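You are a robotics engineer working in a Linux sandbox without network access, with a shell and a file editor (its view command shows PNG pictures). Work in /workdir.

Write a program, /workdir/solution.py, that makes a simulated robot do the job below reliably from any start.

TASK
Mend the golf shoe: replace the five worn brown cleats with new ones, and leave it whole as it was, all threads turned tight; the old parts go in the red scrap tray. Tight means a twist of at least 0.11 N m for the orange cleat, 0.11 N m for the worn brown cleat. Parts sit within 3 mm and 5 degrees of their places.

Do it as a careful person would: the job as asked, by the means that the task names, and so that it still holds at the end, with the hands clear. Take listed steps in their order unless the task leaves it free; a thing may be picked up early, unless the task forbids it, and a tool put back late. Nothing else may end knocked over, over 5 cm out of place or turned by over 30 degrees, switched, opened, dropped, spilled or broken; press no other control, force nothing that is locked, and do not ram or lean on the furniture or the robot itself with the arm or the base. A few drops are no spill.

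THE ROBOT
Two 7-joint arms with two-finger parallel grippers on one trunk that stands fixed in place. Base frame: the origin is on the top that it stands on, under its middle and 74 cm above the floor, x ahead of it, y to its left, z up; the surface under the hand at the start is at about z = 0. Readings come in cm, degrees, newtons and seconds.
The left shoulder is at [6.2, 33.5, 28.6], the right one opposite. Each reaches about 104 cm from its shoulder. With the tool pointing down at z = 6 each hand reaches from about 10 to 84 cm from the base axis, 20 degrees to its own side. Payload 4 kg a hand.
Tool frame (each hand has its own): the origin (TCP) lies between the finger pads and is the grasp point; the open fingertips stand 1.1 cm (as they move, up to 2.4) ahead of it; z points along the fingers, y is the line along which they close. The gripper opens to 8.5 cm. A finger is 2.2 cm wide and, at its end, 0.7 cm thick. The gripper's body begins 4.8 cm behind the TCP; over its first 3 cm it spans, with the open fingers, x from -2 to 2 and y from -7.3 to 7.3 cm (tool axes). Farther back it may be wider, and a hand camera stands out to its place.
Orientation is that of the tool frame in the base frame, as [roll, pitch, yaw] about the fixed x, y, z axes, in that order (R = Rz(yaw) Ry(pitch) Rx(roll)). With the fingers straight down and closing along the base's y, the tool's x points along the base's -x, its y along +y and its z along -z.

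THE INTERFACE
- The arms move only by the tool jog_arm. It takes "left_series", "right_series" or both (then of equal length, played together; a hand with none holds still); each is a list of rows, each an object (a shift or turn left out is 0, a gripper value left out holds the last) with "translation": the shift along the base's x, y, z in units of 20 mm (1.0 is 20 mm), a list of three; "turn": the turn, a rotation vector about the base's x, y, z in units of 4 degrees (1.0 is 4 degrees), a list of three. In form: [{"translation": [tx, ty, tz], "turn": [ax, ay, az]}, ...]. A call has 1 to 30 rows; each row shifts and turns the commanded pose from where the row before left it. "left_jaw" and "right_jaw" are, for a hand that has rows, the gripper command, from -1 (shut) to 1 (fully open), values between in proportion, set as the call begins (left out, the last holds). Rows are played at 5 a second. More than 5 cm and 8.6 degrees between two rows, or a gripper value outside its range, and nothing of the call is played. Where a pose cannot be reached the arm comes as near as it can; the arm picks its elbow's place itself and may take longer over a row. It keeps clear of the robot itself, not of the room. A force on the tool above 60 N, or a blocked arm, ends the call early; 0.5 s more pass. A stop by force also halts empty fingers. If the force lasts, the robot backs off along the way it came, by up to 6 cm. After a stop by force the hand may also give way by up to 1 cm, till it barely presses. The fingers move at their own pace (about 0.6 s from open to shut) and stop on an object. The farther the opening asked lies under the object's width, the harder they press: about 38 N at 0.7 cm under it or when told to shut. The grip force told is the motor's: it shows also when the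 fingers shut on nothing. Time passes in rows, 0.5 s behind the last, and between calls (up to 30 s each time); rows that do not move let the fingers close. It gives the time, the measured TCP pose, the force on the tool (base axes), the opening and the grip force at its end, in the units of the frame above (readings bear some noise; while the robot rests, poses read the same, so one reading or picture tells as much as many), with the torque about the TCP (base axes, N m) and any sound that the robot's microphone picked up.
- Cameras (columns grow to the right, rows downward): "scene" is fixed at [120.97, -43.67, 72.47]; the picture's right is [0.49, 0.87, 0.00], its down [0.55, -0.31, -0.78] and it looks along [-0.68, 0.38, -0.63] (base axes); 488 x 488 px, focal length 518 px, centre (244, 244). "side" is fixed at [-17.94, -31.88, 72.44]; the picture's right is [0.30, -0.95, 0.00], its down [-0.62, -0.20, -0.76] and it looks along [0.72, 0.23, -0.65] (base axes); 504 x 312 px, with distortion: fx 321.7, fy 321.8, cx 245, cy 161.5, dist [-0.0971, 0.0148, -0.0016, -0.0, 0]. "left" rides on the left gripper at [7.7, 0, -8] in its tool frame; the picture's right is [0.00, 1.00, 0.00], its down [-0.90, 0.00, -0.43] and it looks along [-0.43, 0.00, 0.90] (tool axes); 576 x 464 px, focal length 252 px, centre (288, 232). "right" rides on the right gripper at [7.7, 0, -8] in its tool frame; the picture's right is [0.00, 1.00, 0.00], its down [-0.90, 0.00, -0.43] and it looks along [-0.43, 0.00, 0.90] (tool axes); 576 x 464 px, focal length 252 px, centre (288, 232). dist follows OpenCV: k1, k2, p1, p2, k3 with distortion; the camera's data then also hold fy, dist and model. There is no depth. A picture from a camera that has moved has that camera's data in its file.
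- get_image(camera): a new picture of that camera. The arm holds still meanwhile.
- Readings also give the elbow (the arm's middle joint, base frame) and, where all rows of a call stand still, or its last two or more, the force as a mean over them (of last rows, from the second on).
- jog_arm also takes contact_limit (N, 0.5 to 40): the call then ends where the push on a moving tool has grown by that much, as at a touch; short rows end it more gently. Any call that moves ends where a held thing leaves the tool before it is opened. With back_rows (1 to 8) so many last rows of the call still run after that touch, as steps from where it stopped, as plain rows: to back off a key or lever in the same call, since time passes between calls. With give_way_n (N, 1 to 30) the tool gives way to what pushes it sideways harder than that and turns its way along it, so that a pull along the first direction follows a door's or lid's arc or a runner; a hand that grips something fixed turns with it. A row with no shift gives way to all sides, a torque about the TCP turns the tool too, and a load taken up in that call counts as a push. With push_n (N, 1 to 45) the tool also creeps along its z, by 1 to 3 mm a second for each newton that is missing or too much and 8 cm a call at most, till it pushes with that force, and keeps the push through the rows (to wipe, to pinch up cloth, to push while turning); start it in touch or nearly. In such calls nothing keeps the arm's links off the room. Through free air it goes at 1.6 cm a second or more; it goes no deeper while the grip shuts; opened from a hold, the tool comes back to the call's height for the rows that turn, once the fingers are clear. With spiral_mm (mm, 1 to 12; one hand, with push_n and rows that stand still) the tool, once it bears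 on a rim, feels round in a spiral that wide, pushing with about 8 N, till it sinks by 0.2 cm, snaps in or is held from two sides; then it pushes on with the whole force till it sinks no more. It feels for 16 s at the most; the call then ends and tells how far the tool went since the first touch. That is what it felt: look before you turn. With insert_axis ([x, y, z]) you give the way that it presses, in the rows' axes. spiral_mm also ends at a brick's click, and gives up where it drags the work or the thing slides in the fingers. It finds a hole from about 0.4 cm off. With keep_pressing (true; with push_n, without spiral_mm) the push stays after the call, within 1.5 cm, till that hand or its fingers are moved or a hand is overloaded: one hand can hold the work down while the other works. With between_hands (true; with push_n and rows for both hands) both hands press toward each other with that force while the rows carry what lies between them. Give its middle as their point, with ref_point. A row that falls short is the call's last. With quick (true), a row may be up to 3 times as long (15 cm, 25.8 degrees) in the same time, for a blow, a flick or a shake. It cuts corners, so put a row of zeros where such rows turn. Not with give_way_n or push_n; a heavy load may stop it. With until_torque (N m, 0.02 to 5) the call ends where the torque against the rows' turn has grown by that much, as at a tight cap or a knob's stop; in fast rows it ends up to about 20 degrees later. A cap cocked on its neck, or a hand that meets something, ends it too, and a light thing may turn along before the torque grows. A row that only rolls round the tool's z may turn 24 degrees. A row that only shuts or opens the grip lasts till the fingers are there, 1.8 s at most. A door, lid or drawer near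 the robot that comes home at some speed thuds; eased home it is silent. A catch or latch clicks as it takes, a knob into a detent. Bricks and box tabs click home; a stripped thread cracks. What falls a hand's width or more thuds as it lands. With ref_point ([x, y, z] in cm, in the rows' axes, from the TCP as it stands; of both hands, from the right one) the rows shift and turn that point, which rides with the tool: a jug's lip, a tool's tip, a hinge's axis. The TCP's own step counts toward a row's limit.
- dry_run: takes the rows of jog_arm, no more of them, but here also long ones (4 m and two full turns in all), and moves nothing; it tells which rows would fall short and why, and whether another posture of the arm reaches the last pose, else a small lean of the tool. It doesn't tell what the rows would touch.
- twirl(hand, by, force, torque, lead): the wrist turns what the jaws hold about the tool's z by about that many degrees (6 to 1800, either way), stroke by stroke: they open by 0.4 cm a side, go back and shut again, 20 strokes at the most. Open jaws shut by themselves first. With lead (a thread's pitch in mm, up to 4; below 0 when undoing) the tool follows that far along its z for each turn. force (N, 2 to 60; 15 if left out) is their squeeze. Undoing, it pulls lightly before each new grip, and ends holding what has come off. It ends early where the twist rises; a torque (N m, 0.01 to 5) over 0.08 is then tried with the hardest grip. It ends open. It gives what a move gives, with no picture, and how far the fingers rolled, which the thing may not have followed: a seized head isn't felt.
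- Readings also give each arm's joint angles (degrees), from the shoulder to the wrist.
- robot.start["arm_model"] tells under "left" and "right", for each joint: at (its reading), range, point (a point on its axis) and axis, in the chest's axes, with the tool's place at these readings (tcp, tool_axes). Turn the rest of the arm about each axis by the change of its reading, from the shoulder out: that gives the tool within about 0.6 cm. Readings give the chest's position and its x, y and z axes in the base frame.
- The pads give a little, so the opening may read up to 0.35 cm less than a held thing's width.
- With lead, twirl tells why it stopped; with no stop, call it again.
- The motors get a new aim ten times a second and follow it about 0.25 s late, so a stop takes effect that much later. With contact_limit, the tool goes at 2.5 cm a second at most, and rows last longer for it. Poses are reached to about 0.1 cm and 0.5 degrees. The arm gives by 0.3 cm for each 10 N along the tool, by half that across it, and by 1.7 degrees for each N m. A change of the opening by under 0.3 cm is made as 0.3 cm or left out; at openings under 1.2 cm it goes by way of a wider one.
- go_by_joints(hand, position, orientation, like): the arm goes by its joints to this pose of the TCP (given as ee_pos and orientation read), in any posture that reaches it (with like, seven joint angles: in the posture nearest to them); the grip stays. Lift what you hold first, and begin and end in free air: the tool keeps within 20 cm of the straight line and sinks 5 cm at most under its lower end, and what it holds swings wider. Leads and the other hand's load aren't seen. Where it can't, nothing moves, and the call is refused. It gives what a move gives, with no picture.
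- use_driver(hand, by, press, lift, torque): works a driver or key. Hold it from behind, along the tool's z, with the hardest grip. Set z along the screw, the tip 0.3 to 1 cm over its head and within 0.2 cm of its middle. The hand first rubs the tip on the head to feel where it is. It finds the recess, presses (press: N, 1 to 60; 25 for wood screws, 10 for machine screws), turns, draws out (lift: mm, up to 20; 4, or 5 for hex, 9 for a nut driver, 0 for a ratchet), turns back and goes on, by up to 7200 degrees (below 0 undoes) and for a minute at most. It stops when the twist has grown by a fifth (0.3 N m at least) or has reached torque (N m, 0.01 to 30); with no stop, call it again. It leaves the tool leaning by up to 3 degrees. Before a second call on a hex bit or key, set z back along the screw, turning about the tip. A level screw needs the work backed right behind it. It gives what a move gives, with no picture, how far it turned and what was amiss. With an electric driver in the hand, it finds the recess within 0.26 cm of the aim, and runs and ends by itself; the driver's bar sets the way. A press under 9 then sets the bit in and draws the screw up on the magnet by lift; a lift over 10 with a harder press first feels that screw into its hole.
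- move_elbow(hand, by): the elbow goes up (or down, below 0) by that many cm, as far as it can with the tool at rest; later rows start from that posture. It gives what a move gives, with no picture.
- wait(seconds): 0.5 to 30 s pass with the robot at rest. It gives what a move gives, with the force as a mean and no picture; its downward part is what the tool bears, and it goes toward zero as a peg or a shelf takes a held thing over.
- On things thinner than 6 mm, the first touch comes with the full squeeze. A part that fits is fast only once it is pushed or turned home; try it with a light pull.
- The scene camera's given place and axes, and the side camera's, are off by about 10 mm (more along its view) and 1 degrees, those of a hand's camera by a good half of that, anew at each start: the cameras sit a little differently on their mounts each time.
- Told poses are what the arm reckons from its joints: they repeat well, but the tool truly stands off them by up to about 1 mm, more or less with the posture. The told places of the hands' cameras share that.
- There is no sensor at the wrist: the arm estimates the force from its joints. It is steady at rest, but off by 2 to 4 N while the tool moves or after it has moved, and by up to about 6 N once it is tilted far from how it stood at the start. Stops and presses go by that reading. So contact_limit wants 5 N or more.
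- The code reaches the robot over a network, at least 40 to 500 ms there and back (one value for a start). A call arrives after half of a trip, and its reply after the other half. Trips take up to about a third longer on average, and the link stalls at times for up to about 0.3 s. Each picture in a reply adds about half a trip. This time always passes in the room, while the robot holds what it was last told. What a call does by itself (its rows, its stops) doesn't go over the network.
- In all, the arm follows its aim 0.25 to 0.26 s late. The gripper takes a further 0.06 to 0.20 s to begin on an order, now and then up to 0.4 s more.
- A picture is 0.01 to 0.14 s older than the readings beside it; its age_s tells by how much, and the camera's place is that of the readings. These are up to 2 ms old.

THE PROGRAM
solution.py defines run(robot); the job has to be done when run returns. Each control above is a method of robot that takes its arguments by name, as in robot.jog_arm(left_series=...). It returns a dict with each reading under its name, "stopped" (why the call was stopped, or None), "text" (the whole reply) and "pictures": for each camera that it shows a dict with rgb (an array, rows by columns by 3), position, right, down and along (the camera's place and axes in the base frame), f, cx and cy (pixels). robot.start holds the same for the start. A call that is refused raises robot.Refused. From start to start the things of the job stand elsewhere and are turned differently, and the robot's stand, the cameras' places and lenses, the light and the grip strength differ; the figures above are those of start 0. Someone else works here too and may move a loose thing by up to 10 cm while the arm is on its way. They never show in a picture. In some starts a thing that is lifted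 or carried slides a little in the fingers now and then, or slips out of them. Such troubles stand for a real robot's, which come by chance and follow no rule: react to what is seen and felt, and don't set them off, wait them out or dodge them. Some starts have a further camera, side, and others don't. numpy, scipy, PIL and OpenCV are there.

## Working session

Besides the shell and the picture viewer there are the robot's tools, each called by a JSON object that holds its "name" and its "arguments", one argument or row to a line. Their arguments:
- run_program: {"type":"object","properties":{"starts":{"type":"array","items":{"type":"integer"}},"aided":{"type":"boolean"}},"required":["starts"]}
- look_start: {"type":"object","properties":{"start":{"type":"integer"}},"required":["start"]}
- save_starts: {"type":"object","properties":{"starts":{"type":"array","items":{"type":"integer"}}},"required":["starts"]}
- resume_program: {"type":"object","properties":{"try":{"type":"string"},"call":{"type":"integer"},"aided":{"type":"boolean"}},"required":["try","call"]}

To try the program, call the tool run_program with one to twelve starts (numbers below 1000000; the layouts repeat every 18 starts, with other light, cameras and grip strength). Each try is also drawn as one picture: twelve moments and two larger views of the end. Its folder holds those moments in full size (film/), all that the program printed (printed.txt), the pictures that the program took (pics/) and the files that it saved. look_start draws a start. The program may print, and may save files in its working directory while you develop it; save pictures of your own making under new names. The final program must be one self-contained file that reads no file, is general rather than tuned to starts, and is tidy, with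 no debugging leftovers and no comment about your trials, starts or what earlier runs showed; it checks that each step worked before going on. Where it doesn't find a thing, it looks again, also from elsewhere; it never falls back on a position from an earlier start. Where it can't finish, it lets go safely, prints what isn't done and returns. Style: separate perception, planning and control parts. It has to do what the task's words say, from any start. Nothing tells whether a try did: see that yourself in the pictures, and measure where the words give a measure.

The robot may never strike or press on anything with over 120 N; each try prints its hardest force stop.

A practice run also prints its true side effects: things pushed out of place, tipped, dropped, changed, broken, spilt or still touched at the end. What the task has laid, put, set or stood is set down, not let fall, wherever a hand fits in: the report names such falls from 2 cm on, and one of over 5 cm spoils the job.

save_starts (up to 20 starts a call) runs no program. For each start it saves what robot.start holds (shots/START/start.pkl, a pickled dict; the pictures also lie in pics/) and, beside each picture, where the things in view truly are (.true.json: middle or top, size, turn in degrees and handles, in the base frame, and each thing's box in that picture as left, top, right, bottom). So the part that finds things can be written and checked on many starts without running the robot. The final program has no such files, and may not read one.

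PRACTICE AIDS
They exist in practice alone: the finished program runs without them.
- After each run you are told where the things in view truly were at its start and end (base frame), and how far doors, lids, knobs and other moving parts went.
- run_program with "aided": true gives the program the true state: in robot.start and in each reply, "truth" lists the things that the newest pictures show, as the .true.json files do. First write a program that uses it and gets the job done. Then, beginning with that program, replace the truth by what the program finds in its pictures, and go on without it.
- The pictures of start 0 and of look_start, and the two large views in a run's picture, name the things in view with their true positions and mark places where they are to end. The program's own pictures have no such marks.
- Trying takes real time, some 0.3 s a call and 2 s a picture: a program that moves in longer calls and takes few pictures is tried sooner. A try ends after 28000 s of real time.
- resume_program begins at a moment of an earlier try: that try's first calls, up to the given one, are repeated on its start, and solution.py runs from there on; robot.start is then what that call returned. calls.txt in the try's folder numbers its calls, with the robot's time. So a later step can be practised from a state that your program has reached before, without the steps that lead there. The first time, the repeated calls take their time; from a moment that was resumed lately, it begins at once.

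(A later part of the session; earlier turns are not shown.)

```bash
cd /workdir && cat dev/p2_views.py && cat dev/base.py && cat tmp/common.py tmp/truth.py tmp/rect.py tmp/mp.py
```

```text
# ======================================================================================
# Perception
# ======================================================================================

TABLE_COLOUR = np.array([96.0, 120.0, 148.0], np.float32)


def ramp(x, low, high):
    return np.clip((x - low) / (high - low), 0, 1)


def balance(rgb):
    """Takes out a camera's colour cast and exposure by the blue of the table."""
    image = rgb.astype(np.float32)
    sample = image[::3, ::3].reshape(-1, 3) + 1
    sample = sample[(sample[:, 1] > 45) & (sample[:, 2] > sample[:, 1])]
    if len(sample) < 400:
        return image
    blueness = np.log(sample[:, 2] / sample[:, 0])
    table = sample[blueness > max(0.17, 0.65 * np.percentile(blueness, 90))]
    return image * (TABLE_COLOUR / np.median(table, axis=0)) if len(table) > 400 else image


def colour_map(image, name):
    """How much each pixel has of a named colour, from 0 to 1."""
    r, g, b = cv2.split(image)
    warmth = (r - b) / (r + b + 20)
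    yellowness = (g - b) / (r + 10)
    if name == "white":
        return ramp(np.minimum(r, g), 125, 165) * ramp(abs(warmth), 0.2, 0.12)
    if name == "red":
        return ramp((r - g) / (r + g + 20), 0.2, 0.35) * ramp(yellowness, 0.13, 0.08)
    if name == "orange":
        return ramp(warmth, 0.15, 0.45) * ramp((r - g) / (r + g + 20), 0.1, 0.2)
    raise ValueError(name)


def hand_parts(gap):
    """The hand as convex parts, each a set of points in the tool frame."""
    inner, tip = gap / 2, FINGER_TIP - 1.25 * ramp(gap, 3.0, FULL_GAP) ** 2
    width = (-FINGER_HALF_WIDTH, FINGER_HALF_WIDTH)
    parts = []
    for side in (-1, 1):
        mirror = np.array([1, side, 1])
        parts.append(corners(width, (inner, inner + 0.75), (tip - 3.8, tip)) * mirror)
        parts.append(corners(width, (inner + 0.7, inner + 1.4), (tip - 3.8, tip - 0.7)) * mirror)
        parts.append(np.r_[corners((-1.9, 1.9), (inner, inner + 2.4), [tip - 3.9]),
                           corners((-1.9, 1.9), (0.6, max(6.6, inner + 3.1)), (-7.5, -9.3))] * mirror)
    parts.append(corners((-2, 2), (-3.8, 3.8), (-10, -4.8)))
    parts.append(np.r_[ring(3.9, -10), ring(3.9, -26)])
    parts.append(corners((-5.7, -3), (-1.6, 1.6), (-12.5, -8.7)))
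    parts.append(np.r_[corners((6.3, 9.8), (-1.4, 1.4), (-12, -8.3)), corners([3.5], (-1, 1), [-13.2])])
    parts.append(corners((3.5, 8.0), (-4.7, 4.7), (-17.8, -14)))
    return parts


class Mount:
    """How a camera truly sits against its told place: a shift and a turn in its own axes."""

    def __init__(self):
        self.error = np.zeros(6)
        self.known = False

    def correction(self):
        return Pose(self.error[:3], turn_about(self.error[3:]))


class View:
    """A picture with its camera. Those of a hand's camera also know the tool and the fingers."""

    def __init__(self, picture, mount=None, tool=None, gap=None):
        self.image = balance(picture["rgb"])
        self.height, self.width = self.image.shape[:2]
        axes = np.column_stack([picture[k] for k in ("right", "down", "along")])
        self.told = Pose(np.array(picture["position"], float), Rotation.from_matrix(axes).as_matrix())
        self.focal = np.array([picture["f"], picture.get("fy", picture["f"])], float)
        self.centre = np.array([picture["cx"], picture["cy"]], float) - 0.5
        self.distortion = np.array(picture.get("dist", np.zeros(5)), float)
        self.mount, self.tool, self.gap = mount or Mount(), tool, gap
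        self.maps = {}
        self.update()

    def update(self):
        """Follows a new estimate of the mount."""
        self.camera = self.told @ self.mount.correction()
        hidden = np.zeros((self.height, self.width), np.uint8)
        if self.tool is not None:
            for part in hand_parts(self.gap)[:7]:
                outline = cv2.convexHull(np.int32(self.project(self.tool(part))))
                cv2.fillConvexPoly(hidden, outline, 1)
            hidden = cv2.dilate(hidden, np.ones((5, 5) if self.mount.known else (31, 31)))
        self.free = 1 - hidden.astype(np.float32)

    def colour(self, name):
        if name not in self.maps:
            self.maps[name] = colour_map(self.image, name)
        return self.maps[name]

    def project(self, points, camera=None):
        q = (camera or self.camera).local(points)
        xy = np.clip(q[..., :2] / np.maximum(q[..., 2:], 1e-3), -20, 20)
        if self.distortion.any():
            k1, k2, p1, p2, k3 = self.distortion
            x, y = xy[..., 0], xy[..., 1]
            r2 = np.minimum(x * x + y * y, 2.0)
            gain = 1 + r2 * (k1 + r2 * (k2 + r2 * k3))
            xy = np.stack([x * gain + 2 * p1 * x * y + p2 * (r2 + 2 * x * x),
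                           y * gain + 2 * p2 * x * y + p1 * (r2 + 2 * y * y)], -1)
        return xy * self.focal + self.centre

    def ray(self, pixel):
        matrix = np.array([[self.focal[0], 0, self.centre[0]], [0, self.focal[1], self.centre[1]], [0, 0, 1]])
        x, y = cv2.undistortPoints(np.array([[pixel]], float), matrix, self.distortion)[0, 0]
        return self.camera.R @ unit([x, y, 1])

    def on_level(self, pixel, z):
        ray = self.ray(pixel)
        return self.camera.p + ray * (z - self.camera.p[2]) / min(ray[2], -1e-3)

    def scale(self, point):
        """Pixels to the cm at a point."""
        return self.focal[0] / max(self.camera.local(point)[2], 1e-3)

    def sample(self, image, points):
        uv = self.project(points).astype(np.float32)
        rows = uv.reshape(-1, uv.shape[-2] if uv.ndim > 1 else 1, 2)
        return cv2.remap(image, rows, None, cv2.INTER_LINEAR).reshape(uv.shape[:-1])


# ---- Large things: found by templates of where their colour is and is not -------------

@dataclass
class Template:
    colour: str
    points: np.ndarray
    weights: np.ndarray
    period: float


def flat_template(colour, outline, z, period, spots=()):
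    """A flat top: its colour within the outline, but not just outside it or at the spots."""
    grid = corners(np.arange(-18, 18.1, 0.5), np.arange(-9, 9.1, 0.5), [z])
    depth = np.array([cv2.pointPolygonTest(np.float32(outline), (x, y), True) for x, y, _ in grid])
    to_spot = np.array([min((np.hypot(*(q[:2] - s)) for s in spots), default=9) for q in grid])
    groups = [((depth > 0.1) & (to_spot > 1.6), 1.0), ((depth < -0.1) & (depth > -1.7), -0.5 if len(spots) else -1.0),
              (to_spot < 1.0, -0.5)]
    weights = sum(weight * inside / max(inside.sum(), 1) for inside, weight in groups)
    return Template(colour, grid[weights != 0], weights[weights != 0], period)


def rectangle(size):
    return np.array([(-1, -1), (1, -1), (1, 1), (-1, 1)]) * size[:2] / 2


def leaflet_template():
    """The white face, and what is not white: beside it, in front of it and over it."""
    half = LEAFLET_WIDTH / 2

    def on_face(xs, zs):
        points = corners(xs, [0], zs)
        points[:, 1] = points[:, 2] * LEAFLET_LEAN / LEAFLET_HEIGHT
        return points

    across, levels = np.arange(1 - half, half, 1.0), [0.7, 3, 9, 16, 23, 25.7]
    groups = [(on_face(across, levels[:2]), 0.5), (on_face(across, levels[2:]), 0.5),
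              (on_face([-half - 2.5, -half - 1, half + 1, half + 2.5], levels[:4]), -0.35),
              (corners(across, [-2.0, -0.8], [0]), -0.45), (on_face(across, [28.0]), -0.2)]
    return Template("white", np.vstack([g for g, _ in groups]),
                    np.concatenate([np.full(len(g), w / len(g)) for g, w in groups]), 360)


SOLE_OUTLINE = SOLE_HALF_WIDTHS + [(x, -y) for x, y in SOLE_HALF_WIDTHS[::-1]]
SHOE = flat_template("white", SOLE_OUTLINE, SOLE_HEIGHT + 0.2, 360, SOCKETS)
TRAY = flat_template("red", rectangle(TRAY_SIZE), TRAY_SIZE[2] - 0.5, 180)
HOLDER = flat_template("white", rectangle(HOLDER_SIZE), HOLDER_SIZE[2], 180)
LEAFLET = leaflet_template()


def evidence(views, colour, points):
    """From -0.5 where the views lack the colour to 0.5 where they all have it; 0 if unseen."""
    total, count = 0.0, 0.0
    for view in views:
        seen = view.sample(view.free, points)
        total = total + seen * (view.sample(view.colour(colour), points) - 0.5)
        count = count + seen
    return total / np.maximum(count, 1)


def locate(views, template, around, within, step=0.75):
    """Where the template fits the views best, and how well (1 is perfect)."""
    margin = np.linalg.norm(template.points[:, :2], axis=1).max()
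    pad, reach = int(margin / step) + 2, int(within / step)
    line = np.arange(-reach - pad, reach + pad + 1) * step
    x, y = np.meshgrid(around[0] + line, around[1] + line)
    levels = {z: np.float32(evidence(views, template.colour, np.dstack([x, y, np.full_like(x, z)])))
              for z in np.unique(template.points[:, 2])}
    best = (-1.0, None)
    for yaw in np.arange(0, template.period, 6.0):
        cells = np.int32(np.round((template.points @ turn_z(yaw).T)[:, :2] / step)) + pad
        score = 0
        for z, level in levels.items():
            here = template.points[:, 2] == z
            kernel = np.zeros((2 * pad + 1, 2 * pad + 1), np.float32)
            np.add.at(kernel, (cells[here, 1], cells[here, 0]), template.weights[here])
            score = score + cv2.matchTemplate(level, kernel, cv2.TM_CCORR)
        _, top, _, (i, j) = cv2.minMaxLoc(score)
        if top > best[0]:
            best = (top, np.array([x[0, i + pad], y[j + pad, 0], yaw]))

    def misfit(guess):
        return -float(evidence(views, template.colour, Pose.flat(*guess)(template.points)) @ template.weights)

    simplex = best[1] + np.r_[np.zeros((1, 3)), np.diag([0.6, 0.6, 3.0])]
    fit = minimize(misfit, best[1], method="Nelder-Mead",
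                   options={"initial_simplex": simplex, "xatol": 0.03, "fatol": 1e-4})
    return Pose.flat(*fit.x), -fit.fun

import numpy as np, pickle, time
from scipy.spatial.transform import Rotation as Rot

def down(yaw=0.0, tilt=0.0):
    """yaw: heading of the camera's view (0: camera toward the robot, looking +x)."""
    return (Rot.from_euler('z', yaw, degrees=True) * Rot.from_euler('y', tilt, degrees=True)).as_matrix() @ np.diag([-1., 1., -1.])

class A:
    def __init__(s, robot, hand):
        s.r = robot; s.h = hand; s.take(robot.start); s.n = 0
    def take(s, rep):
        s.rep = rep
        s.p = np.array(rep[s.h + '_ee_pos']); s.R = Rot.from_euler('xyz', rep[s.h + '_orientation'], degrees=True).as_matrix()
        return rep
    def show(s, tag=''):
        r = s.rep; h = s.h
        print(tag, 't', r['t'], 'p', r[h + '_ee_pos'], 'o', r[h + '_orientation'], 'F', r[h + '_force'], 'M', r[h + '_moment'], 'gap', r[h + '_finger_gap'], r[h + '_grip_force'], 'q', r[h + '_joint angles'], 'stop', r['stopped'], flush=True)
    def jog(s, rows, jaw=None, **k):
        if jaw is not None: k[s.h + '_jaw'] = jaw
        k[s.h + '_series'] = rows
        return s.take(s.r.jog_arm(**k))
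    def move(s, p=None, R=None, jaw=None, step=3.0, ang=7.0, **k):
        p = s.p if p is None else np.array(p, float); R = s.R if R is None else R
        d = p - s.p; w = Rot.from_matrix(R @ s.R.T).as_rotvec(degrees=True)
        n = int(max(1, np.ceil(np.linalg.norm(d) / step), np.ceil(np.linalg.norm(w) / ang)))
        rows = [{'translation': list(d / n / 2), 'turn': list(w / n / 4)}] * n
        for i in range(0, n, 30):
            s.jog(rows[i:i + 30], jaw, **k)
            if s.rep['stopped']: break
        return s.rep
    def jaw(s, gap):
        return s.jog([{}] * 3, gap / 8.5 * 2 - 1)
    def pic(s, tag, cam=None):
        r = s.r.get_image(camera=cam or s.h)
        pickle.dump((r, s.rep), open(f'{tag}.pkl', 'wb'))
        return r
def near(rep, p, r=1.5):
    return [(t['name'][:4], t['centre'], t['yaw'], t['tilt']) for t in rep.get('truth', []) if 'centre' in t and np.linalg.norm(np.array(t['centre'][:2]) - p[:2]) < r]
def roll(a, deg, dz=0.0, per=20, **k):
    n = int(np.ceil(abs(deg) / per))
    return a.jog([{'translation': [0, 0, dz / n / 2], 'turn': [0, 0, deg / n / 4]}] * n, **k)
def extra(rep):
    return [l for l in rep['text'].split('\n') if not l.startswith(('left', 'right_', 'chest', 't:'))]
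import sys,glob,pickle,json,time,os
sys.path.insert(0,'/workdir/tmp')
from truth import truth
src=''.join(open(f).read() for f in sorted(glob.glob('/workdir/dev/p[0-9]_*.py')))
exec(compile(src,'solution','exec'),globals())
np.set_printoptions(precision=2,suppress=True,linewidth=200)
def true_shoe(i):
    T=truth(i%18); yaw=[t['yaw'] for t in T if 'worn' in t['name']][0]
    P=np.array([t['centre'] for t in T if t['centre'][2]>12 and 'cleat' in t['name']])
    c=P.mean(0)-turn_z(yaw)@np.r_[SOCKETS.mean(0),0]
    return Pose.flat(c[0],c[1],yaw)
def true_thing(i,name):
    for k in (i%18,i%18+18):
        for t in truth(k):
            if name in t['name']:
                P=Pose.flat(*t['centre'][:2],t['yaw'])
                return P@Pose.flat(0,-9.65,0) if name=='leaflet' else P
def start_views(i):
    s=pickle.load(open(f'/workdir/shots/{i}/start.pkl','rb')); out={}
    for k,p in s['pictures'].items():
        if k in('left','right'):
            out[k]=View(p,None,Pose(np.array(s[k+'_ee_pos']),Rotation.from_euler('xyz',s[k+'_orientation'],degrees=True).as_matrix()),s[k+'_finger_gap'])
        else: out[k]=View(p)
    return out
import json,glob
def truth(i):
    out={}
    for f in glob.glob(f'/workdir/shots/{i}/pics/*.true.json'):
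        for t in json.load(open(f))['things']:
            if 'centre' in t: out[(t['name'],tuple(t['centre']))]=t
    return [out[k] for k in sorted(out)]
if __name__=='__main__':
  for i in range(18):
    print('==',i)
    for t in truth(i):
        print('  ',t['name'][:14],t['centre'],t['size'] if 'cleat' not in t['name'] else '',t['yaw'],t['tilt'],t['foot_top_z'])
import pickle,cv2,numpy as np
from scipy.spatial.transform import Rotation as Rot
def load(f):
    r,rep=pickle.load(open(f,'rb')); return list(r['pictures'].values())[0],rep
def proj(c,P):
    d=P-c['position']; z=d@c['along']
    return c['cx']+c['f']*(d@c['right'])/z, c['cy']+c['f']*(d@c['down'])/z
def rect(c,O,U,V,ur,vr,s=20,grid=2):
    u=np.arange(ur[0],ur[1],1/s); v=np.arange(vr[0],vr[1],1/s)
    P=np.array(O,float)+u[None,:,None]*np.array(U,float)+v[:,None,None]*np.array(V,float)
    x,y=proj(c,P); im=cv2.remap(c['rgb'][:,:,::-1].copy(),(x-.5).astype('f4'),(y-.5).astype('f4'),cv2.INTER_CUBIC)
    ov=im.copy()
    for a in range(int(np.ceil(ur[0]/grid))*grid,int(ur[1])+1,grid):
        k=int((a-ur[0])*s); cv2.line(ov,(k,0),(k,len(v)),(0,255,255),1); cv2.putText(im,str(a),(k+2,12),0,.4,(0,255,0)); cv2.putText(ov,str(a),(k+2,12),0,.4,(0,255,0))
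    for a in range(int(np.ceil(vr[0]/grid))*grid,int(vr[1])+1,grid):
        k=int((a-vr[0])*s); cv2.line(ov,(0,k),(len(u),k),(0,255,255),1); cv2.putText(im,str(a),(2,k-2),0,.4,(0,255,0)); cv2.putText(ov,str(a),(2,k-2),0,.4,(0,255,0))
    return cv2.addWeighted(im,.7,ov,.3,0)
import pickle,cv2,numpy as np,sys
d=sys.argv[1]; sc=float(sys.argv[2]); ims=[]
for n in sys.argv[3:]:
    r,_=pickle.load(open(f'{d}/{n}.pkl','rb'))
    im=list(r['pictures'].values())[0]['rgb'][:,:,::-1].copy(); cv2.putText(im,n,(5,20),0,.7,(0,255,255),2); ims.append(im)
while len(ims)%3: ims.append(ims[0]*0)
cv2.imwrite('/workdir/tmp/a.png',cv2.resize(np.vstack([np.hstack(ims[i:i+3]) for i in range(0,len(ims),3)]),None,fx=sc,fy=sc,interpolation=cv2.INTER_AREA))
```

View /workdir/start0/pics/000_scene.png

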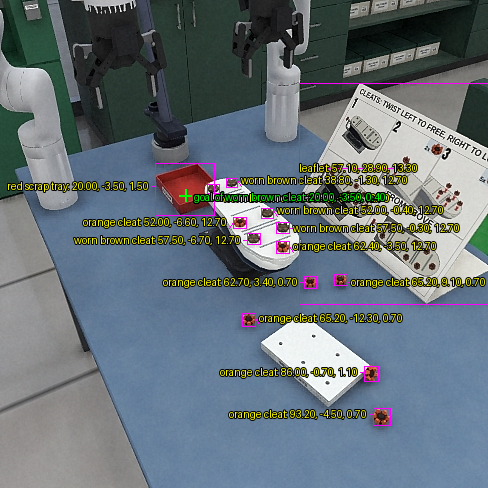

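```bash
cd /workdir && python3 tmp/truth.py | head -330; ls runs/*/ | head -150
```

```text
== 0
   leaflet [57.1, 28.9, 13.3] [42.0, 19.3, 26.5] 1.0 0 [0.0, 26.5]
   orange cleat [52.0, -6.6, 12.7]  0.0 0 [12.1, 13.4]
   orange cleat [62.4, -3.5, 12.7]  0.0 0 [12.1, 13.4]
   orange cleat [62.7, 3.4, 0.7]  147.0 0 [0.0, 1.4]
   orange cleat [65.2, -12.3, 0.7]  153.0 0 [0.0, 1.4]
   orange cleat [65.2, 9.1, 0.7]  150.0 0 [0.0, 1.4]
   orange cleat [86.0, -0.7, 1.1]  110.0 59 [-0.5, 2.8]
   orange cleat [93.2, -4.5, 0.7]  -134.0 0 [0.0, 1.4]
   red scrap tray [20.0, -3.5, 1.5] [15.0, 12.0, 3.0] 0.0 0 [0.0, 3.0]
   worn brown cle [38.8, -5.7, 12.7]  0.0 0 [12.1, 13.4]
   worn brown cle [38.8, -1.3, 12.7]  0.0 0 [12.1, 13.4]
   worn brown cle [52.0, -0.4, 12.7]  0.0 0 [12.1, 13.4]
   worn brown cle [57.5, -6.7, 12.7]  0.0 0 [12.1, 13.4]
   worn brown cle [57.5, -0.3, 12.7]  0.0 0 [12.1, 13.4]
== 1
   leaflet [59.7, -22.4, 13.3] [42.0, 19.3, 26.5] 180.0 0 [0.0, 26.5]
   orange cleat [23.2, 8.9, 0.7]  125.0 0 [0.0, 1.4]
   orange cleat [23.2, 16.1, 0.7]  123.0 0 [0.0, 1.4]
   orange cleat [32.0, -4.4, 0.7]  -122.0 0 [0.0, 1.4]
   orange cleat [32.5, 3.8, 0.7]  1.0 0 [0.0, 1.4]
   orange cleat [37.6, 3.5, 12.7]  -180.0 0 [12.1, 13.4]
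   orange cleat [48.0, 6.6, 12.7]  -180.0 0 [12.1, 13.4]
   orange cleat [50.3, -8.0, 0.7]  -50.0 0 [0.0, 1.4]
   white cleat ho [19.0, 2.1, 0.9]  179.0 0 [0.0, 1.8]
   worn brown cle [42.5, 0.3, 12.7]  -180.0 0 [12.1, 13.4]
   worn brown cle [42.5, 6.7, 12.7]  -180.0 0 [12.1, 13.4]
   worn brown cle [48.0, 0.4, 12.7]  -180.0 0 [12.1, 13.4]
   worn brown cle [61.2, 1.3, 12.7]  -180.0 0 [12.1, 13.4]
   worn brown cle [61.2, 5.7, 12.7]  -180.0 0 [12.1, 13.4]
== 2
   leaflet [41.1, 21.0, 13.3] [42.0, 19.3, 26.5] -4.0 0 [0.0, 26.5]
   orange cleat [45.9, -12.9, 0.7]  134.0 0 [0.0, 1.4]
   orange cleat [46.0, 4.2, 0.7]  145.0 0 [0.0, 1.4]
   orange cleat [52.0, -6.6, 12.7]  0.0 0 [12.1, 13.4]
   orange cleat [62.4, -3.5, 12.7]  0.0 0 [12.1, 13.4]
   orange cleat [67.6, -9.6, 0.7]  -89.0 0 [0.0, 1.4]
   orange cleat [72.3, -12.2, 0.7]  -81.0 0 [0.0, 1.4]
   orange cleat [81.9, 7.7, 0.7]  -19.0 0 [0.0, 1.4]
   red scrap tray [20.0, -3.5, 1.5] [15.0, 12.0, 3.0] 0.0 0 [0.0, 3.0]
   worn brown cle [38.8, -5.7, 12.7]  0.0 0 [12.1, 13.4]
   worn brown cle [38.8, -1.3, 12.7]  0.0 0 [12.1, 13.4]
   worn brown cle [52.0, -0.4, 12.7]  0.0 0 [12.1, 13.4]
   worn brown cle [57.5, -6.7, 12.7]  0.0 0 [12.1, 13.4]
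   worn brown cle [57.5, -0.3, 12.7]  0.0 0 [12.1, 13.4]
== 3
   leaflet [48.6, 25.2, 13.3] [42.0, 19.3, 26.5] -2.0 0 [0.0, 26.5]
   orange cleat [53.8, 8.4, 0.7]  -70.0 0 [0.0, 1.4]
   orange cleat [57.0, -6.6, 12.7]  0.0 0 [12.1, 13.4]
   orange cleat [60.3, 5.9, 0.7]  -10.0 0 [0.0, 1.4]
   orange cleat [67.4, -3.5, 12.7]  0.0 0 [12.1, 13.4]
   orange cleat [81.7, -16.3, 0.7]  82.0 0 [0.0, 1.4]
   orange cleat [93.9, 3.6, 0.7]  -166.0 0 [0.0, 1.4]
   orange cleat [96.9, -8.8, 0.7]  179.0 0 [0.0, 1.4]
   red scrap tray [25.0, -3.5, 1.5] [15.0, 12.0, 3.0] 0.0 0 [0.0, 3.0]
   worn brown cle [43.8, -5.7, 12.7]  0.0 0 [12.1, 13.4]
   worn brown cle [43.8, -1.3, 12.7]  0.0 0 [12.1, 13.4]
   worn brown cle [57.0, -0.4, 12.7]  0.0 0 [12.1, 13.4]
   worn brown cle [62.5, -6.7, 12.7]  0.0 0 [12.1, 13.4]
   worn brown cle [62.5, -0.3, 12.7]  0.0 0 [12.1, 13.4]
== 4
   leaflet [35.0, 22.9, 13.3] [42.0, 19.3, 26.5] 7.0 0 [0.0, 26.5]
   orange cleat [47.0, -6.6, 12.7]  0.0 0 [12.1, 13.4]
   orange cleat [47.4, 5.4, 0.7]  143.0 0 [0.0, 1.4]
   orange cleat [54.8, 5.2, 0.7]  -171.0 0 [0.0, 1.4]
   orange cleat [57.4, -3.5, 12.7]  0.0 0 [12.1, 13.4]
   orange cleat [60.7, -17.7, 2.0]  -124.0 0 [1.4, 2.7]
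   orange cleat [75.8, -11.5, 0.7]  -3.0 180 [0.0, 1.4]
   orange cleat [85.7, -2.6, 0.7]  -153.0 0 [0.0, 1.4]
   white cleat ho [65.4, -13.7, 0.9]  14.0 0 [0.0, 1.8]
   worn brown cle [33.8, -5.7, 12.7]  0.0 0 [12.1, 13.4]
   worn brown cle [33.8, -1.3, 12.7]  0.0 0 [12.1, 13.4]
   worn brown cle [47.0, -0.4, 12.7]  0.0 0 [12.1, 13.4]
   worn brown cle [52.5, -6.7, 12.7]  0.0 0 [12.1, 13.4]
   worn brown cle [52.5, -0.3, 12.7]  0.0 0 [12.1, 13.4]
== 5
   leaflet [47.4, 25.5, 13.3] [42.0, 19.3, 26.5] -11.0 0 [0.0, 26.5]
   orange cleat [52.0, -6.6, 12.7]  0.0 0 [12.1, 13.4]
   orange cleat [55.7, 4.1, 0.7]  178.0 0 [0.0, 1.4]
   orange cleat [62.4, -3.5, 12.7]  0.0 0 [12.1, 13.4]
   orange cleat [65.4, 7.5, 0.7]  176.0 0 [0.0, 1.4]
   orange cleat [66.5, -10.0, 0.7]  -91.0 0 [0.0, 1.4]
   orange cleat [79.5, 9.2, 0.7]  -174.0 0 [0.0, 1.4]
   orange cleat [86.6, -15.8, 0.7]  13.0 0 [0.0, 1.4]
   worn brown cle [38.8, -5.7, 12.7]  0.0 0 [12.1, 13.4]
   worn brown cle [38.8, -1.3, 12.7]  0.0 0 [12.1, 13.4]
   worn brown cle [52.0, -0.4, 12.7]  0.0 0 [12.1, 13.4]
   worn brown cle [57.5, -6.7, 12.7]  0.0 0 [12.1, 13.4]
   worn brown cle [57.5, -0.3, 12.7]  0.0 0 [12.1, 13.4]
== 6
   leaflet [41.0, 19.1, 13.3] [42.0, 19.3, 26.5] -1.0 0 [0.0, 26.5]
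   orange cleat [42.6, -13.0, 0.7]  -96.0 0 [0.0, 1.4]
   orange cleat [52.0, -6.6, 12.7]  0.0 0 [12.1, 13.4]
   orange cleat [62.4, -3.5, 12.7]  0.0 0 [12.1, 13.4]
   orange cleat [75.4, -14.7, 0.7]  -115.0 0 [0.0, 1.4]
   orange cleat [79.7, -16.0, 0.7]  -100.0 0 [0.0, 1.4]
   orange cleat [82.3, 8.5, 0.7]  -113.0 0 [0.0, 1.4]
   orange cleat [88.7, -1.9, 0.7]  -78.0 0 [0.0, 1.4]
   red scrap tray [20.0, -3.5, 1.5] [15.0, 12.0, 3.0] 0.0 0 [0.0, 3.0]
   worn brown cle [38.8, -5.7, 12.7]  0.0 0 [12.1, 13.4]
   worn brown cle [38.8, -1.3, 12.7]  0.0 0 [12.1, 13.4]
   worn brown cle [52.0, -0.4, 12.7]  0.0 0 [12.1, 13.4]
   worn brown cle [57.5, -6.7, 12.7]  0.0 0 [12.1, 13.4]
   worn brown cle [57.5, -0.3, 12.7]  0.0 0 [12.1, 13.4]
== 7
   leaflet [59.6, 17.6, 13.3] [42.0, 19.3, 26.5] 4.0 0 [0.0, 26.5]
   orange cleat [52.0, -6.6, 12.7]  0.0 0 [12.1, 13.4]
   orange cleat [58.9, -15.0, 0.7]  -79.0 0 [0.0, 1.4]
   orange cleat [62.4, -3.5, 12.7]  0.0 0 [12.1, 13.4]
   orange cleat [72.4, -10.9, 0.7]  -7.0 0 [0.0, 1.4]
   orange cleat [82.4, -16.4, 0.7]  119.0 0 [0.0, 1.4]
   orange cleat [89.1, 2.2, 0.7]  -54.0 0 [0.0, 1.4]
   orange cleat [91.8, -3.5, 0.7]  56.0 0 [0.0, 1.4]
   red scrap tray [20.0, -3.5, 1.5] [15.0, 12.0, 3.0] 0.0 0 [0.0, 3.0]
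   worn brown cle [38.8, -5.7, 12.7]  0.0 0 [12.1, 13.4]
   worn brown cle [38.8, -1.3, 12.7]  0.0 0 [12.1, 13.4]
   worn brown cle [52.0, -0.4, 12.7]  0.0 0 [12.1, 13.4]
   worn brown cle [57.5, -6.7, 12.7]  0.0 0 [12.1, 13.4]
   worn brown cle [57.5, -0.3, 12.7]  0.0 0 [12.1, 13.4]
== 8
   leaflet [41.1, 27.0, 13.3] [42.0, 19.3, 26.5] -8.0 0 [0.0, 26.5]
   orange cleat [51.5, -11.0, 0.7]  108.0 0 [0.0, 1.4]
   orange cleat [52.0, -6.6, 12.7]  0.0 0 [12.1, 13.4]
   orange cleat [62.3, -15.4, 0.7]  62.0 0 [0.0, 1.4]
   orange cleat [62.4, -3.5, 12.7]  0.0 0 [12.1, 13.4]
   orange cleat [62.4, 2.8, 0.7]  46.0 0 [0.0, 1.4]
   orange cleat [73.3, -11.2, 0.7]  166.0 0 [0.0, 1.4]
   orange cleat [88.3, 3.8, 0.7]  28.0 0 [0.0, 1.4]
   red scrap tray [20.0, -3.5, 1.5] [15.0, 12.0, 3.0] 0.0 0 [0.0, 3.0]
   worn brown cle [38.8, -5.7, 12.7]  0.0 0 [12.1, 13.4]
   worn brown cle [38.8, -1.3, 12.7]  0.0 0 [12.1, 13.4]
   worn brown cle [52.0, -0.4, 12.7]  0.0 0 [12.1, 13.4]
   worn brown cle [57.5, -6.7, 12.7]  0.0 0 [12.1, 13.4]
   worn brown cle [57.5, -0.3, 12.7]  0.0 0 [12.1, 13.4]
== 9
   leaflet [52.0, 27.5, 13.3] [42.0, 19.3, 26.5] 6.0 0 [0.0, 26.5]
   orange cleat [52.0, -6.6, 12.7]  0.0 0 [12.1, 13.4]
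   orange cleat [54.7, -14.5, 0.7]  -149.0 0 [0.0, 1.4]
   orange cleat [62.4, -3.5, 12.7]  0.0 0 [12.1, 13.4]
   orange cleat [73.8, -13.9, 0.7]  -180.0 0 [0.0, 1.4]
   orange cleat [76.4, 8.8, 0.7]  -13.0 0 [0.0, 1.4]
   orange cleat [82.3, 4.8, 0.7]  -68.0 0 [0.0, 1.4]
   orange cleat [92.9, -3.0, 0.7]  -62.0 0 [0.0, 1.4]
   red scrap tray [20.0, -3.5, 1.5] [15.0, 12.0, 3.0] 0.0 0 [0.0, 3.0]
   worn brown cle [38.8, -5.7, 12.7]  0.0 0 [12.1, 13.4]
   worn brown cle [38.8, -1.3, 12.7]  0.0 0 [12.1, 13.4]
   worn brown cle [52.0, -0.4, 12.7]  0.0 0 [12.1, 13.4]
   worn brown cle [57.5, -6.7, 12.7]  0.0 0 [12.1, 13.4]
   worn brown cle [57.5, -0.3, 12.7]  0.0 0 [12.1, 13.4]
== 10
   leaflet [58.0, -23.9, 13.3] [42.0, 19.3, 26.5] -101.0 0 [0.0, 26.5]
   orange cleat [19.7, -58.1, 0.7]  41.0 0 [0.0, 1.4]
   orange cleat [21.0, -48.7, 0.7]  22.0 0 [0.0, 1.4]
   orange cleat [25.7, -18.0, 0.7]  108.0 0 [0.0, 1.4]
   orange cleat [26.5, -41.8, 0.7]  97.0 0 [0.0, 1.4]
   orange cleat [28.4, -27.0, 12.7]  -90.0 0 [12.1, 13.4]
   orange cleat [31.5, -37.4, 12.7]  -90.0 0 [12.1, 13.4]
   orange cleat [40.1, -42.5, 0.7]  134.0 0 [0.0, 1.4]
   red scrap tray [31.5, 5.0, 1.5] [15.0, 12.0, 3.0] -90.0 0 [0.0, 3.0]
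   white cleat ho [31.5, -53.0, 0.9]  -90.0 0 [0.0, 1.8]
   worn brown cle [28.3, -32.5, 12.7]  -90.0 0 [12.1, 13.4]
   worn brown cle [29.3, -13.8, 12.7]  -90.0 0 [12.1, 13.4]
   worn brown cle [33.7, -13.8, 12.7]  -90.0 0 [12.1, 13.4]
   worn brown cle [34.6, -27.0, 12.7]  -90.0 0 [12.1, 13.4]
   worn brown cle [34.7, -32.5, 12.7]  -90.0 0 [12.1, 13.4]
== 11
   leaflet [59.6, 28.8, 13.3] [42.0, 19.3, 26.5] 4.0 0 [0.0, 26.5]
   orange cleat [54.6, 5.2, 0.7]  -172.0 0 [0.0, 1.4]
   orange cleat [57.0, -6.6, 12.7]  0.0 0 [12.1, 13.4]
   orange cleat [65.6, 3.2, 0.7]  85.0 0 [0.0, 1.4]
   orange cleat [67.4, -3.5, 12.7]  0.0 0 [12.1, 13.4]
   orange cleat [85.6, 8.4, 0.7]  -159.0 0 [0.0, 1.4]
   orange cleat [94.0, 4.2, 0.7]  43.0 0 [0.0, 1.4]
   orange cleat [96.6, -4.2, 0.7]  29.0 0 [0.0, 1.4]
   red scrap tray [25.0, -3.5, 1.5] [15.0, 12.0, 3.0] 0.0 0 [0.0, 3.0]
   worn brown cle [43.8, -5.7, 12.7]  0.0 0 [12.1, 13.4]
   worn brown cle [43.8, -1.3, 12.7]  0.0 0 [12.1, 13.4]
   worn brown cle [57.0, -0.4, 12.7]  0.0 0 [12.1, 13.4]
   worn brown cle [62.5, -6.7, 12.7]  0.0 0 [12.1, 13.4]
   worn brown cle [62.5, -0.3, 12.7]  0.0 0 [12.1, 13.4]
== 12
   leaflet [52.8, 26.1, 13.3] [42.0, 19.3, 26.5] 12.0 0 [0.0, 26.5]
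   orange cleat [57.0, -6.6, 12.7]  0.0 0 [12.1, 13.4]
   orange cleat [63.8, 6.7, 0.7]  -75.0 0 [0.0, 1.4]
   orange cleat [67.3, -12.2, 0.7]  -175.0 0 [0.0, 1.4]
   orange cleat [67.4, -3.5, 12.7]  0.0 0 [12.1, 13.4]
   orange cleat [74.4, -13.6, 0.7]  44.0 0 [0.0, 1.4]
   orange cleat [76.9, 8.1, 0.7]  84.0 0 [0.0, 1.4]
   orange cleat [96.2, -1.7, 0.7]  93.0 0 [0.0, 1.4]
   red scrap tray [25.0, -3.5, 1.5] [15.0, 12.0, 3.0] 0.0 0 [0.0, 3.0]
   worn brown cle [43.8, -5.7, 12.7]  0.0 0 [12.1, 13.4]
   worn brown cle [43.8, -1.3, 12.7]  0.0 0 [12.1, 13.4]
   worn brown cle [57.0, -0.4, 12.7]  0.0 0 [12.1, 13.4]
   worn brown cle [62.5, -6.7, 12.7]  0.0 0 [12.1, 13.4]
   worn brown cle [62.5, -0.3, 12.7]  0.0 0 [12.1, 13.4]
== 13
   leaflet [42.7, 24.4, 13.3] [42.0, 19.3, 26.5] -1.0 0 [0.0, 26.5]
   orange cleat [51.0, 5.4, 0.7]  -127.0 0 [0.0, 1.4]
   orange cleat [57.0, -6.6, 12.7]  0.0 0 [12.1, 13.4]
   orange cleat [62.1, 6.7, 0.7]  -26.0 0 [0.0, 1.4]
   orange cleat [67.4, -3.5, 12.7]  0.0 0 [12.1, 13.4]
   orange cleat [74.4, 6.8, 0.7]  92.0 0 [0.0, 1.4]
   orange cleat [81.0, -13.4, 0.7]  98.0 0 [0.0, 1.4]
   orange cleat [90.3, 7.0, 0.7]  -168.0 0 [0.0, 1.4]
   red scrap tray [25.0, -3.5, 1.5] [15.0, 12.0, 3.0] 0.0 0 [0.0, 3.0]
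   worn brown cle [43.8, -5.7, 12.7]  0.0 0 [12.1, 13.4]
   worn brown cle [43.8, -1.3, 12.7]  0.0 0 [12.1, 13.4]
   worn brown cle [57.0, -0.4, 12.7]  0.0 0 [12.1, 13.4]
   worn brown cle [62.5, -6.7, 12.7]  0.0 0 [12.1, 13.4]
   worn brown cle [62.5, -0.3, 12.7]  0.0 0 [12.1, 13.4]
== 14
   leaflet [55.9, 24.2, 13.3] [42.0, 19.3, 26.5] -4.0 0 [0.0, 26.5]
   orange cleat [52.0, -6.6, 12.7]  0.0 0 [12.1, 13.4]
   orange cleat [55.4, 7.6, 0.7]  -152.0 0 [0.0, 1.4]
   orange cleat [59.9, -13.9, 0.7]  38.0 0 [0.0, 1.4]
   orange cleat [62.4, -3.5, 12.7]  0.0 0 [12.1, 13.4]
   orange cleat [73.2, -3.9, 0.7]  -16.0 180 [0.0, 1.4]
   orange cleat [77.1, 7.4, 0.7]  3.0 0 [0.0, 1.4]
   orange cleat [88.1, 0.2, 0.7]  -37.0 0 [0.0, 1.4]
   red scrap tray [20.0, -3.5, 1.5] [15.0, 12.0, 3.0] 0.0 0 [0.0, 3.0]
   worn brown cle [38.8, -5.7, 12.7]  0.0 0 [12.1, 13.4]
   worn brown cle [38.8, -1.3, 12.7]  0.0 0 [12.1, 13.4]
   worn brown cle [52.0, -0.4, 12.7]  0.0 0 [12.1, 13.4]
   worn brown cle [57.5, -6.7, 12.7]  0.0 0 [12.1, 13.4]
   worn brown cle [57.5, -0.3, 12.7]  0.0 0 [12.1, 13.4]
== 15
   leaflet [55.6, 29.8, 13.3] [42.0, 19.3, 26.5] 0.0 0 [0.0, 26.5]
   orange cleat [57.0, -6.6, 12.7]  0.0 0 [12.1, 13.4]
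   orange cleat [60.3, 4.9, 0.7]  -76.0 0 [0.0, 1.4]
   orange cleat [63.7, -13.7, 0.7]  28.0 0 [0.0, 1.4]
   orange cleat [66.5, 7.4, 0.7]  -76.0 0 [0.0, 1.4]
   orange cleat [67.4, -3.5, 12.7]  0.0 0 [12.1, 13.4]
   orange cleat [73.4, -12.0, 0.7]  102.0 0 [0.0, 1.4]
   orange cleat [86.9, 8.1, 0.7]  57.0 0 [0.0, 1.4]
   red scrap tray [25.0, -3.5, 1.5] [15.0, 12.0, 3.0] 0.0 0 [0.0, 3.0]
   worn brown cle [43.8, -5.7, 12.7]  0.0 0 [12.1, 13.4]
   worn brown cle [43.8, -1.3, 12.7]  0.0 0 [12.1, 13.4]
   worn brown cle [57.0, -0.4, 12.7]  0.0 0 [12.1, 13.4]
   worn brown cle [62.5, -6.7, 12.7]  0.0 0 [12.1, 13.4]
   worn brown cle [62.5, -0.3, 12.7]  0.0 0 [12.1, 13.4]
== 16
   leaflet [41.0, 24.7, 13.3] [42.0, 19.3, 26.5] 16.0 0 [0.0, 26.5]
   orange cleat [47.1, -12.3, 0.7]  90.0 0 [0.0, 1.4]
   orange cleat [51.7, -14.2, 0.7]  17.0 0 [0.0, 1.4]
   orange cleat [52.0, -6.6, 12.7]  0.0 0 [12.1, 13.4]
   orange cleat [62.4, -3.5, 12.7]  0.0 0 [12.1, 13.4]
   orange cleat [65.5, -14.3, 0.7]  -61.0 0 [0.0, 1.4]
   orange cleat [79.0, 6.1, 0.7]  104.0 0 [0.0, 1.4]
   orange cleat [91.4, -4.7, 0.7]  -17.0 0 [0.0, 1.4]
   red scrap tray [20.0, -3.5, 1.5] [15.0, 12.0, 3.0] 0.0 0 [0.0, 3.0]
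   worn brown cle [38.8, -5.7, 12.7]  0.0 0 [12.1, 13.4]
   worn brown cle [38.8, -1.3, 12.7]  0.0 0 [12.1, 13.4]
   worn brown cle [52.0, -0.4, 12.7]  0.0 0 [12.1, 13.4]
   worn brown cle [57.5, -6.7, 12.7]  0.0 0 [12.1, 13.4]
   worn brown cle [57.5, -0.3, 12.7]  0.0 0 [12.1, 13.4]
== 17
   leaflet [50.0, -28.2, 13.3] [42.0, 19.3, 26.5] 174.0 0 [0.0, 26.5]
   orange cleat [7.8, 4.6, 0.7]  -109.0 0 [0.0, 1.4]
   orange cleat [12.8, -3.5, 0.7]  99.0 0 [0.0, 1.4]
   orange cleat [33.4, -1.6, 0.7]  -51.0 0 [0.0, 1.4]
   orange cleat [37.6, 3.5, 12.7]  180.0 0 [12.1, 13.4]
   orange cleat [43.3, -3.7, 0.7]  -88.0 0 [0.0, 1.4]
   orange cleat [44.8, 13.1, 0.7]  160.0 0 [0.0, 1.4]
   orange cleat [48.0, 6.6, 12.7]  180.0 0 [12.1, 13.4]
   white cleat ho [22.0, 3.5, 0.9]  -180.0 0 [0.0, 1.8]
   worn brown cle [42.5, 0.3, 12.7]  180.0 0 [12.1, 13.4]
   worn brown cle [42.5, 6.7, 12.7]  180.0 0 [12.1, 13.4]
   worn brown cle [48.0, 0.4, 12.7]  180.0 0 [12.1, 13.4]
   worn brown cle [61.2, 1.3, 12.7]  180.0 0 [12.1, 13.4]
   worn brown cle [61.2, 5.7, 12.7]  180.0 0 [12.1, 13.4]
runs/002_start0/:
calls.txt
film
film.png
lift.pkl
lift2.pkl
lift2s.pkl
near.pkl
near2.pkl
near3.pkl
over.pkl
pics
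printed.txt
shut.pkl
solution.py
tw0.pkl
tw1.pkl
tw2.pkl
tw3.pkl
tw4.pkl
tw5.pkl
tw6.pkl
tw7.pkl

runs/003_start0/:
c0.pkl
c1.pkl
c2.pkl
c3.pkl
c4.pkl
c5.pkl
c6.pkl
c7.pkl
calls.txt
film
film.png
pics
printed.txt
solution.py
tray.pkl
tray2.pkl
tray3.pkl
x.pkl

runs/005_start0/:
c1.pkl
c2.pkl
c3.pkl
c4.pkl
c5.pkl
c6.pkl
c7.pkl
calls.txt
end.pkl
film
film.png
pics
printed.txt
solution.py
tw0.pkl
tw1.pkl
tw2.pkl

runs/006_start0/:
calls.txt
end.pkl
film
film.png
pics
printed.txt
solution.py
x.pkl

runs/007_start0/:
c7.pkl
calls.txt
film
film.png
pics
printed.txt
solution.py
tw.pkl
x.pkl

runs/008_start0/:
calls.txt
film
film.png
pics
printed.txt
solution.py
x.pkl

runs/009_start14/:
calls.txt
f0.pkl
f1.pkl
f2.pkl
film
film.png
g0.pkl
g1.pkl
g2.pkl
g3.pkl
p0.pkl
pics
printed.txt
s0.pkl
s1.pkl
s2.pkl
s3.pkl
s4.pkl
solution.py

runs/010_start0/:
calls.txt
film
film.png
pics
printed.txt
solution.py
tw.pkl
x.pkl
```

```bash
cd /workdir && python3 tmp/mp.py runs/009_start14 1.0 f0 f1 f2 g0 g1 g2 && cp tmp/a.png tmp/b.png && python3 tmp/mp.py runs/005_start0 1.0 c1 c2 c3 c4 c5 c6; cat dev/e7.py | head -80
```

```text
def run(robot):
    a = A(robot, 'right'); l = A(robot, 'left')
    def dr(arm, p, R):
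        d = np.array(p) - arm.p; w = Rot.from_matrix(R @ arm.R.T).as_rotvec(degrees=True)
        t = time.time()
        r = robot.dry_run(**{arm.h + '_series': [{'translation': list(d / 8), 'turn': list(w / 16)}] * 4})
        print('dry', p, {k: v for k, v in r.items() if k != 'truth'}, time.time() - t)
    dr(a, [50, -20, 20], down(0)); dr(a, [95, -5, 3], down(0)); dr(a, [7.8, 4.6, 3], down(0)); dr(a, [50, -20, 20], down(120)); dr(l, [7.8, 4.6, 3], down(0))
    l.move([40, 10, 45], down(0)); l.move([40, 10, 45], down(-90, -65)); l.show()
    a.move([42, -20, 35], down(0), jaw=-0.2); a.show(); l.pic('g0')
    a.move([42, -20, 35], down(-90)); a.show(); l.pic('g1')
    a.jaw(8.5); l.pic('g2')
    a.jaw(2.5); l.pic('g3')
    l.move([35, 25, 45], down(0))
    a.move([50, -25, 30], down(-100), jaw=1); a.move([50, -25, 30], down(-200)); a.move([50, -25, 30], down(-270)); a.show()
    a.move([50, -20, 12], down(-270, -20)); a.show(); a.pic('s0')
    a.move([66, -20, 12], down(-270, -20)); a.show(); a.pic('s1')
    a.move([34, -20, 12], down(-270, -20)); a.show(); a.pic('s2')
    a.move([50, -25, 30], down(-270)); a.move([50, -25, 30], down(-180)); a.show()
    a.move([50, -25, 20], down(-90, 40)); a.show();
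    a.move([50, -20, 8], down(-90, 70)); a.show(); a.pic('s3')
    a.move([50, -25, 30], down(-160, 20)); a.show()
    a.move([78, -3, 20], down(-160, 40)); a.show(); a.pic('f0')
    a.move([80, -3, 7], down(-160, 45)); a.show(); a.pic('f1')
    a.move([82, -1, 6], down(-160, 45)); a.show(); a.pic('f2')
    a.move([60, -20, 30], down(-160, 20)); a.move([30, -3.5, 30], down(-90, 0)); a.show()
    a.move([26, -3.5, 10], down(0, -20)); a.show(); a.pic('s4')
    a.move([30, 0, 30], down(-170, -30)); a.show(); a.pic('p0')
```

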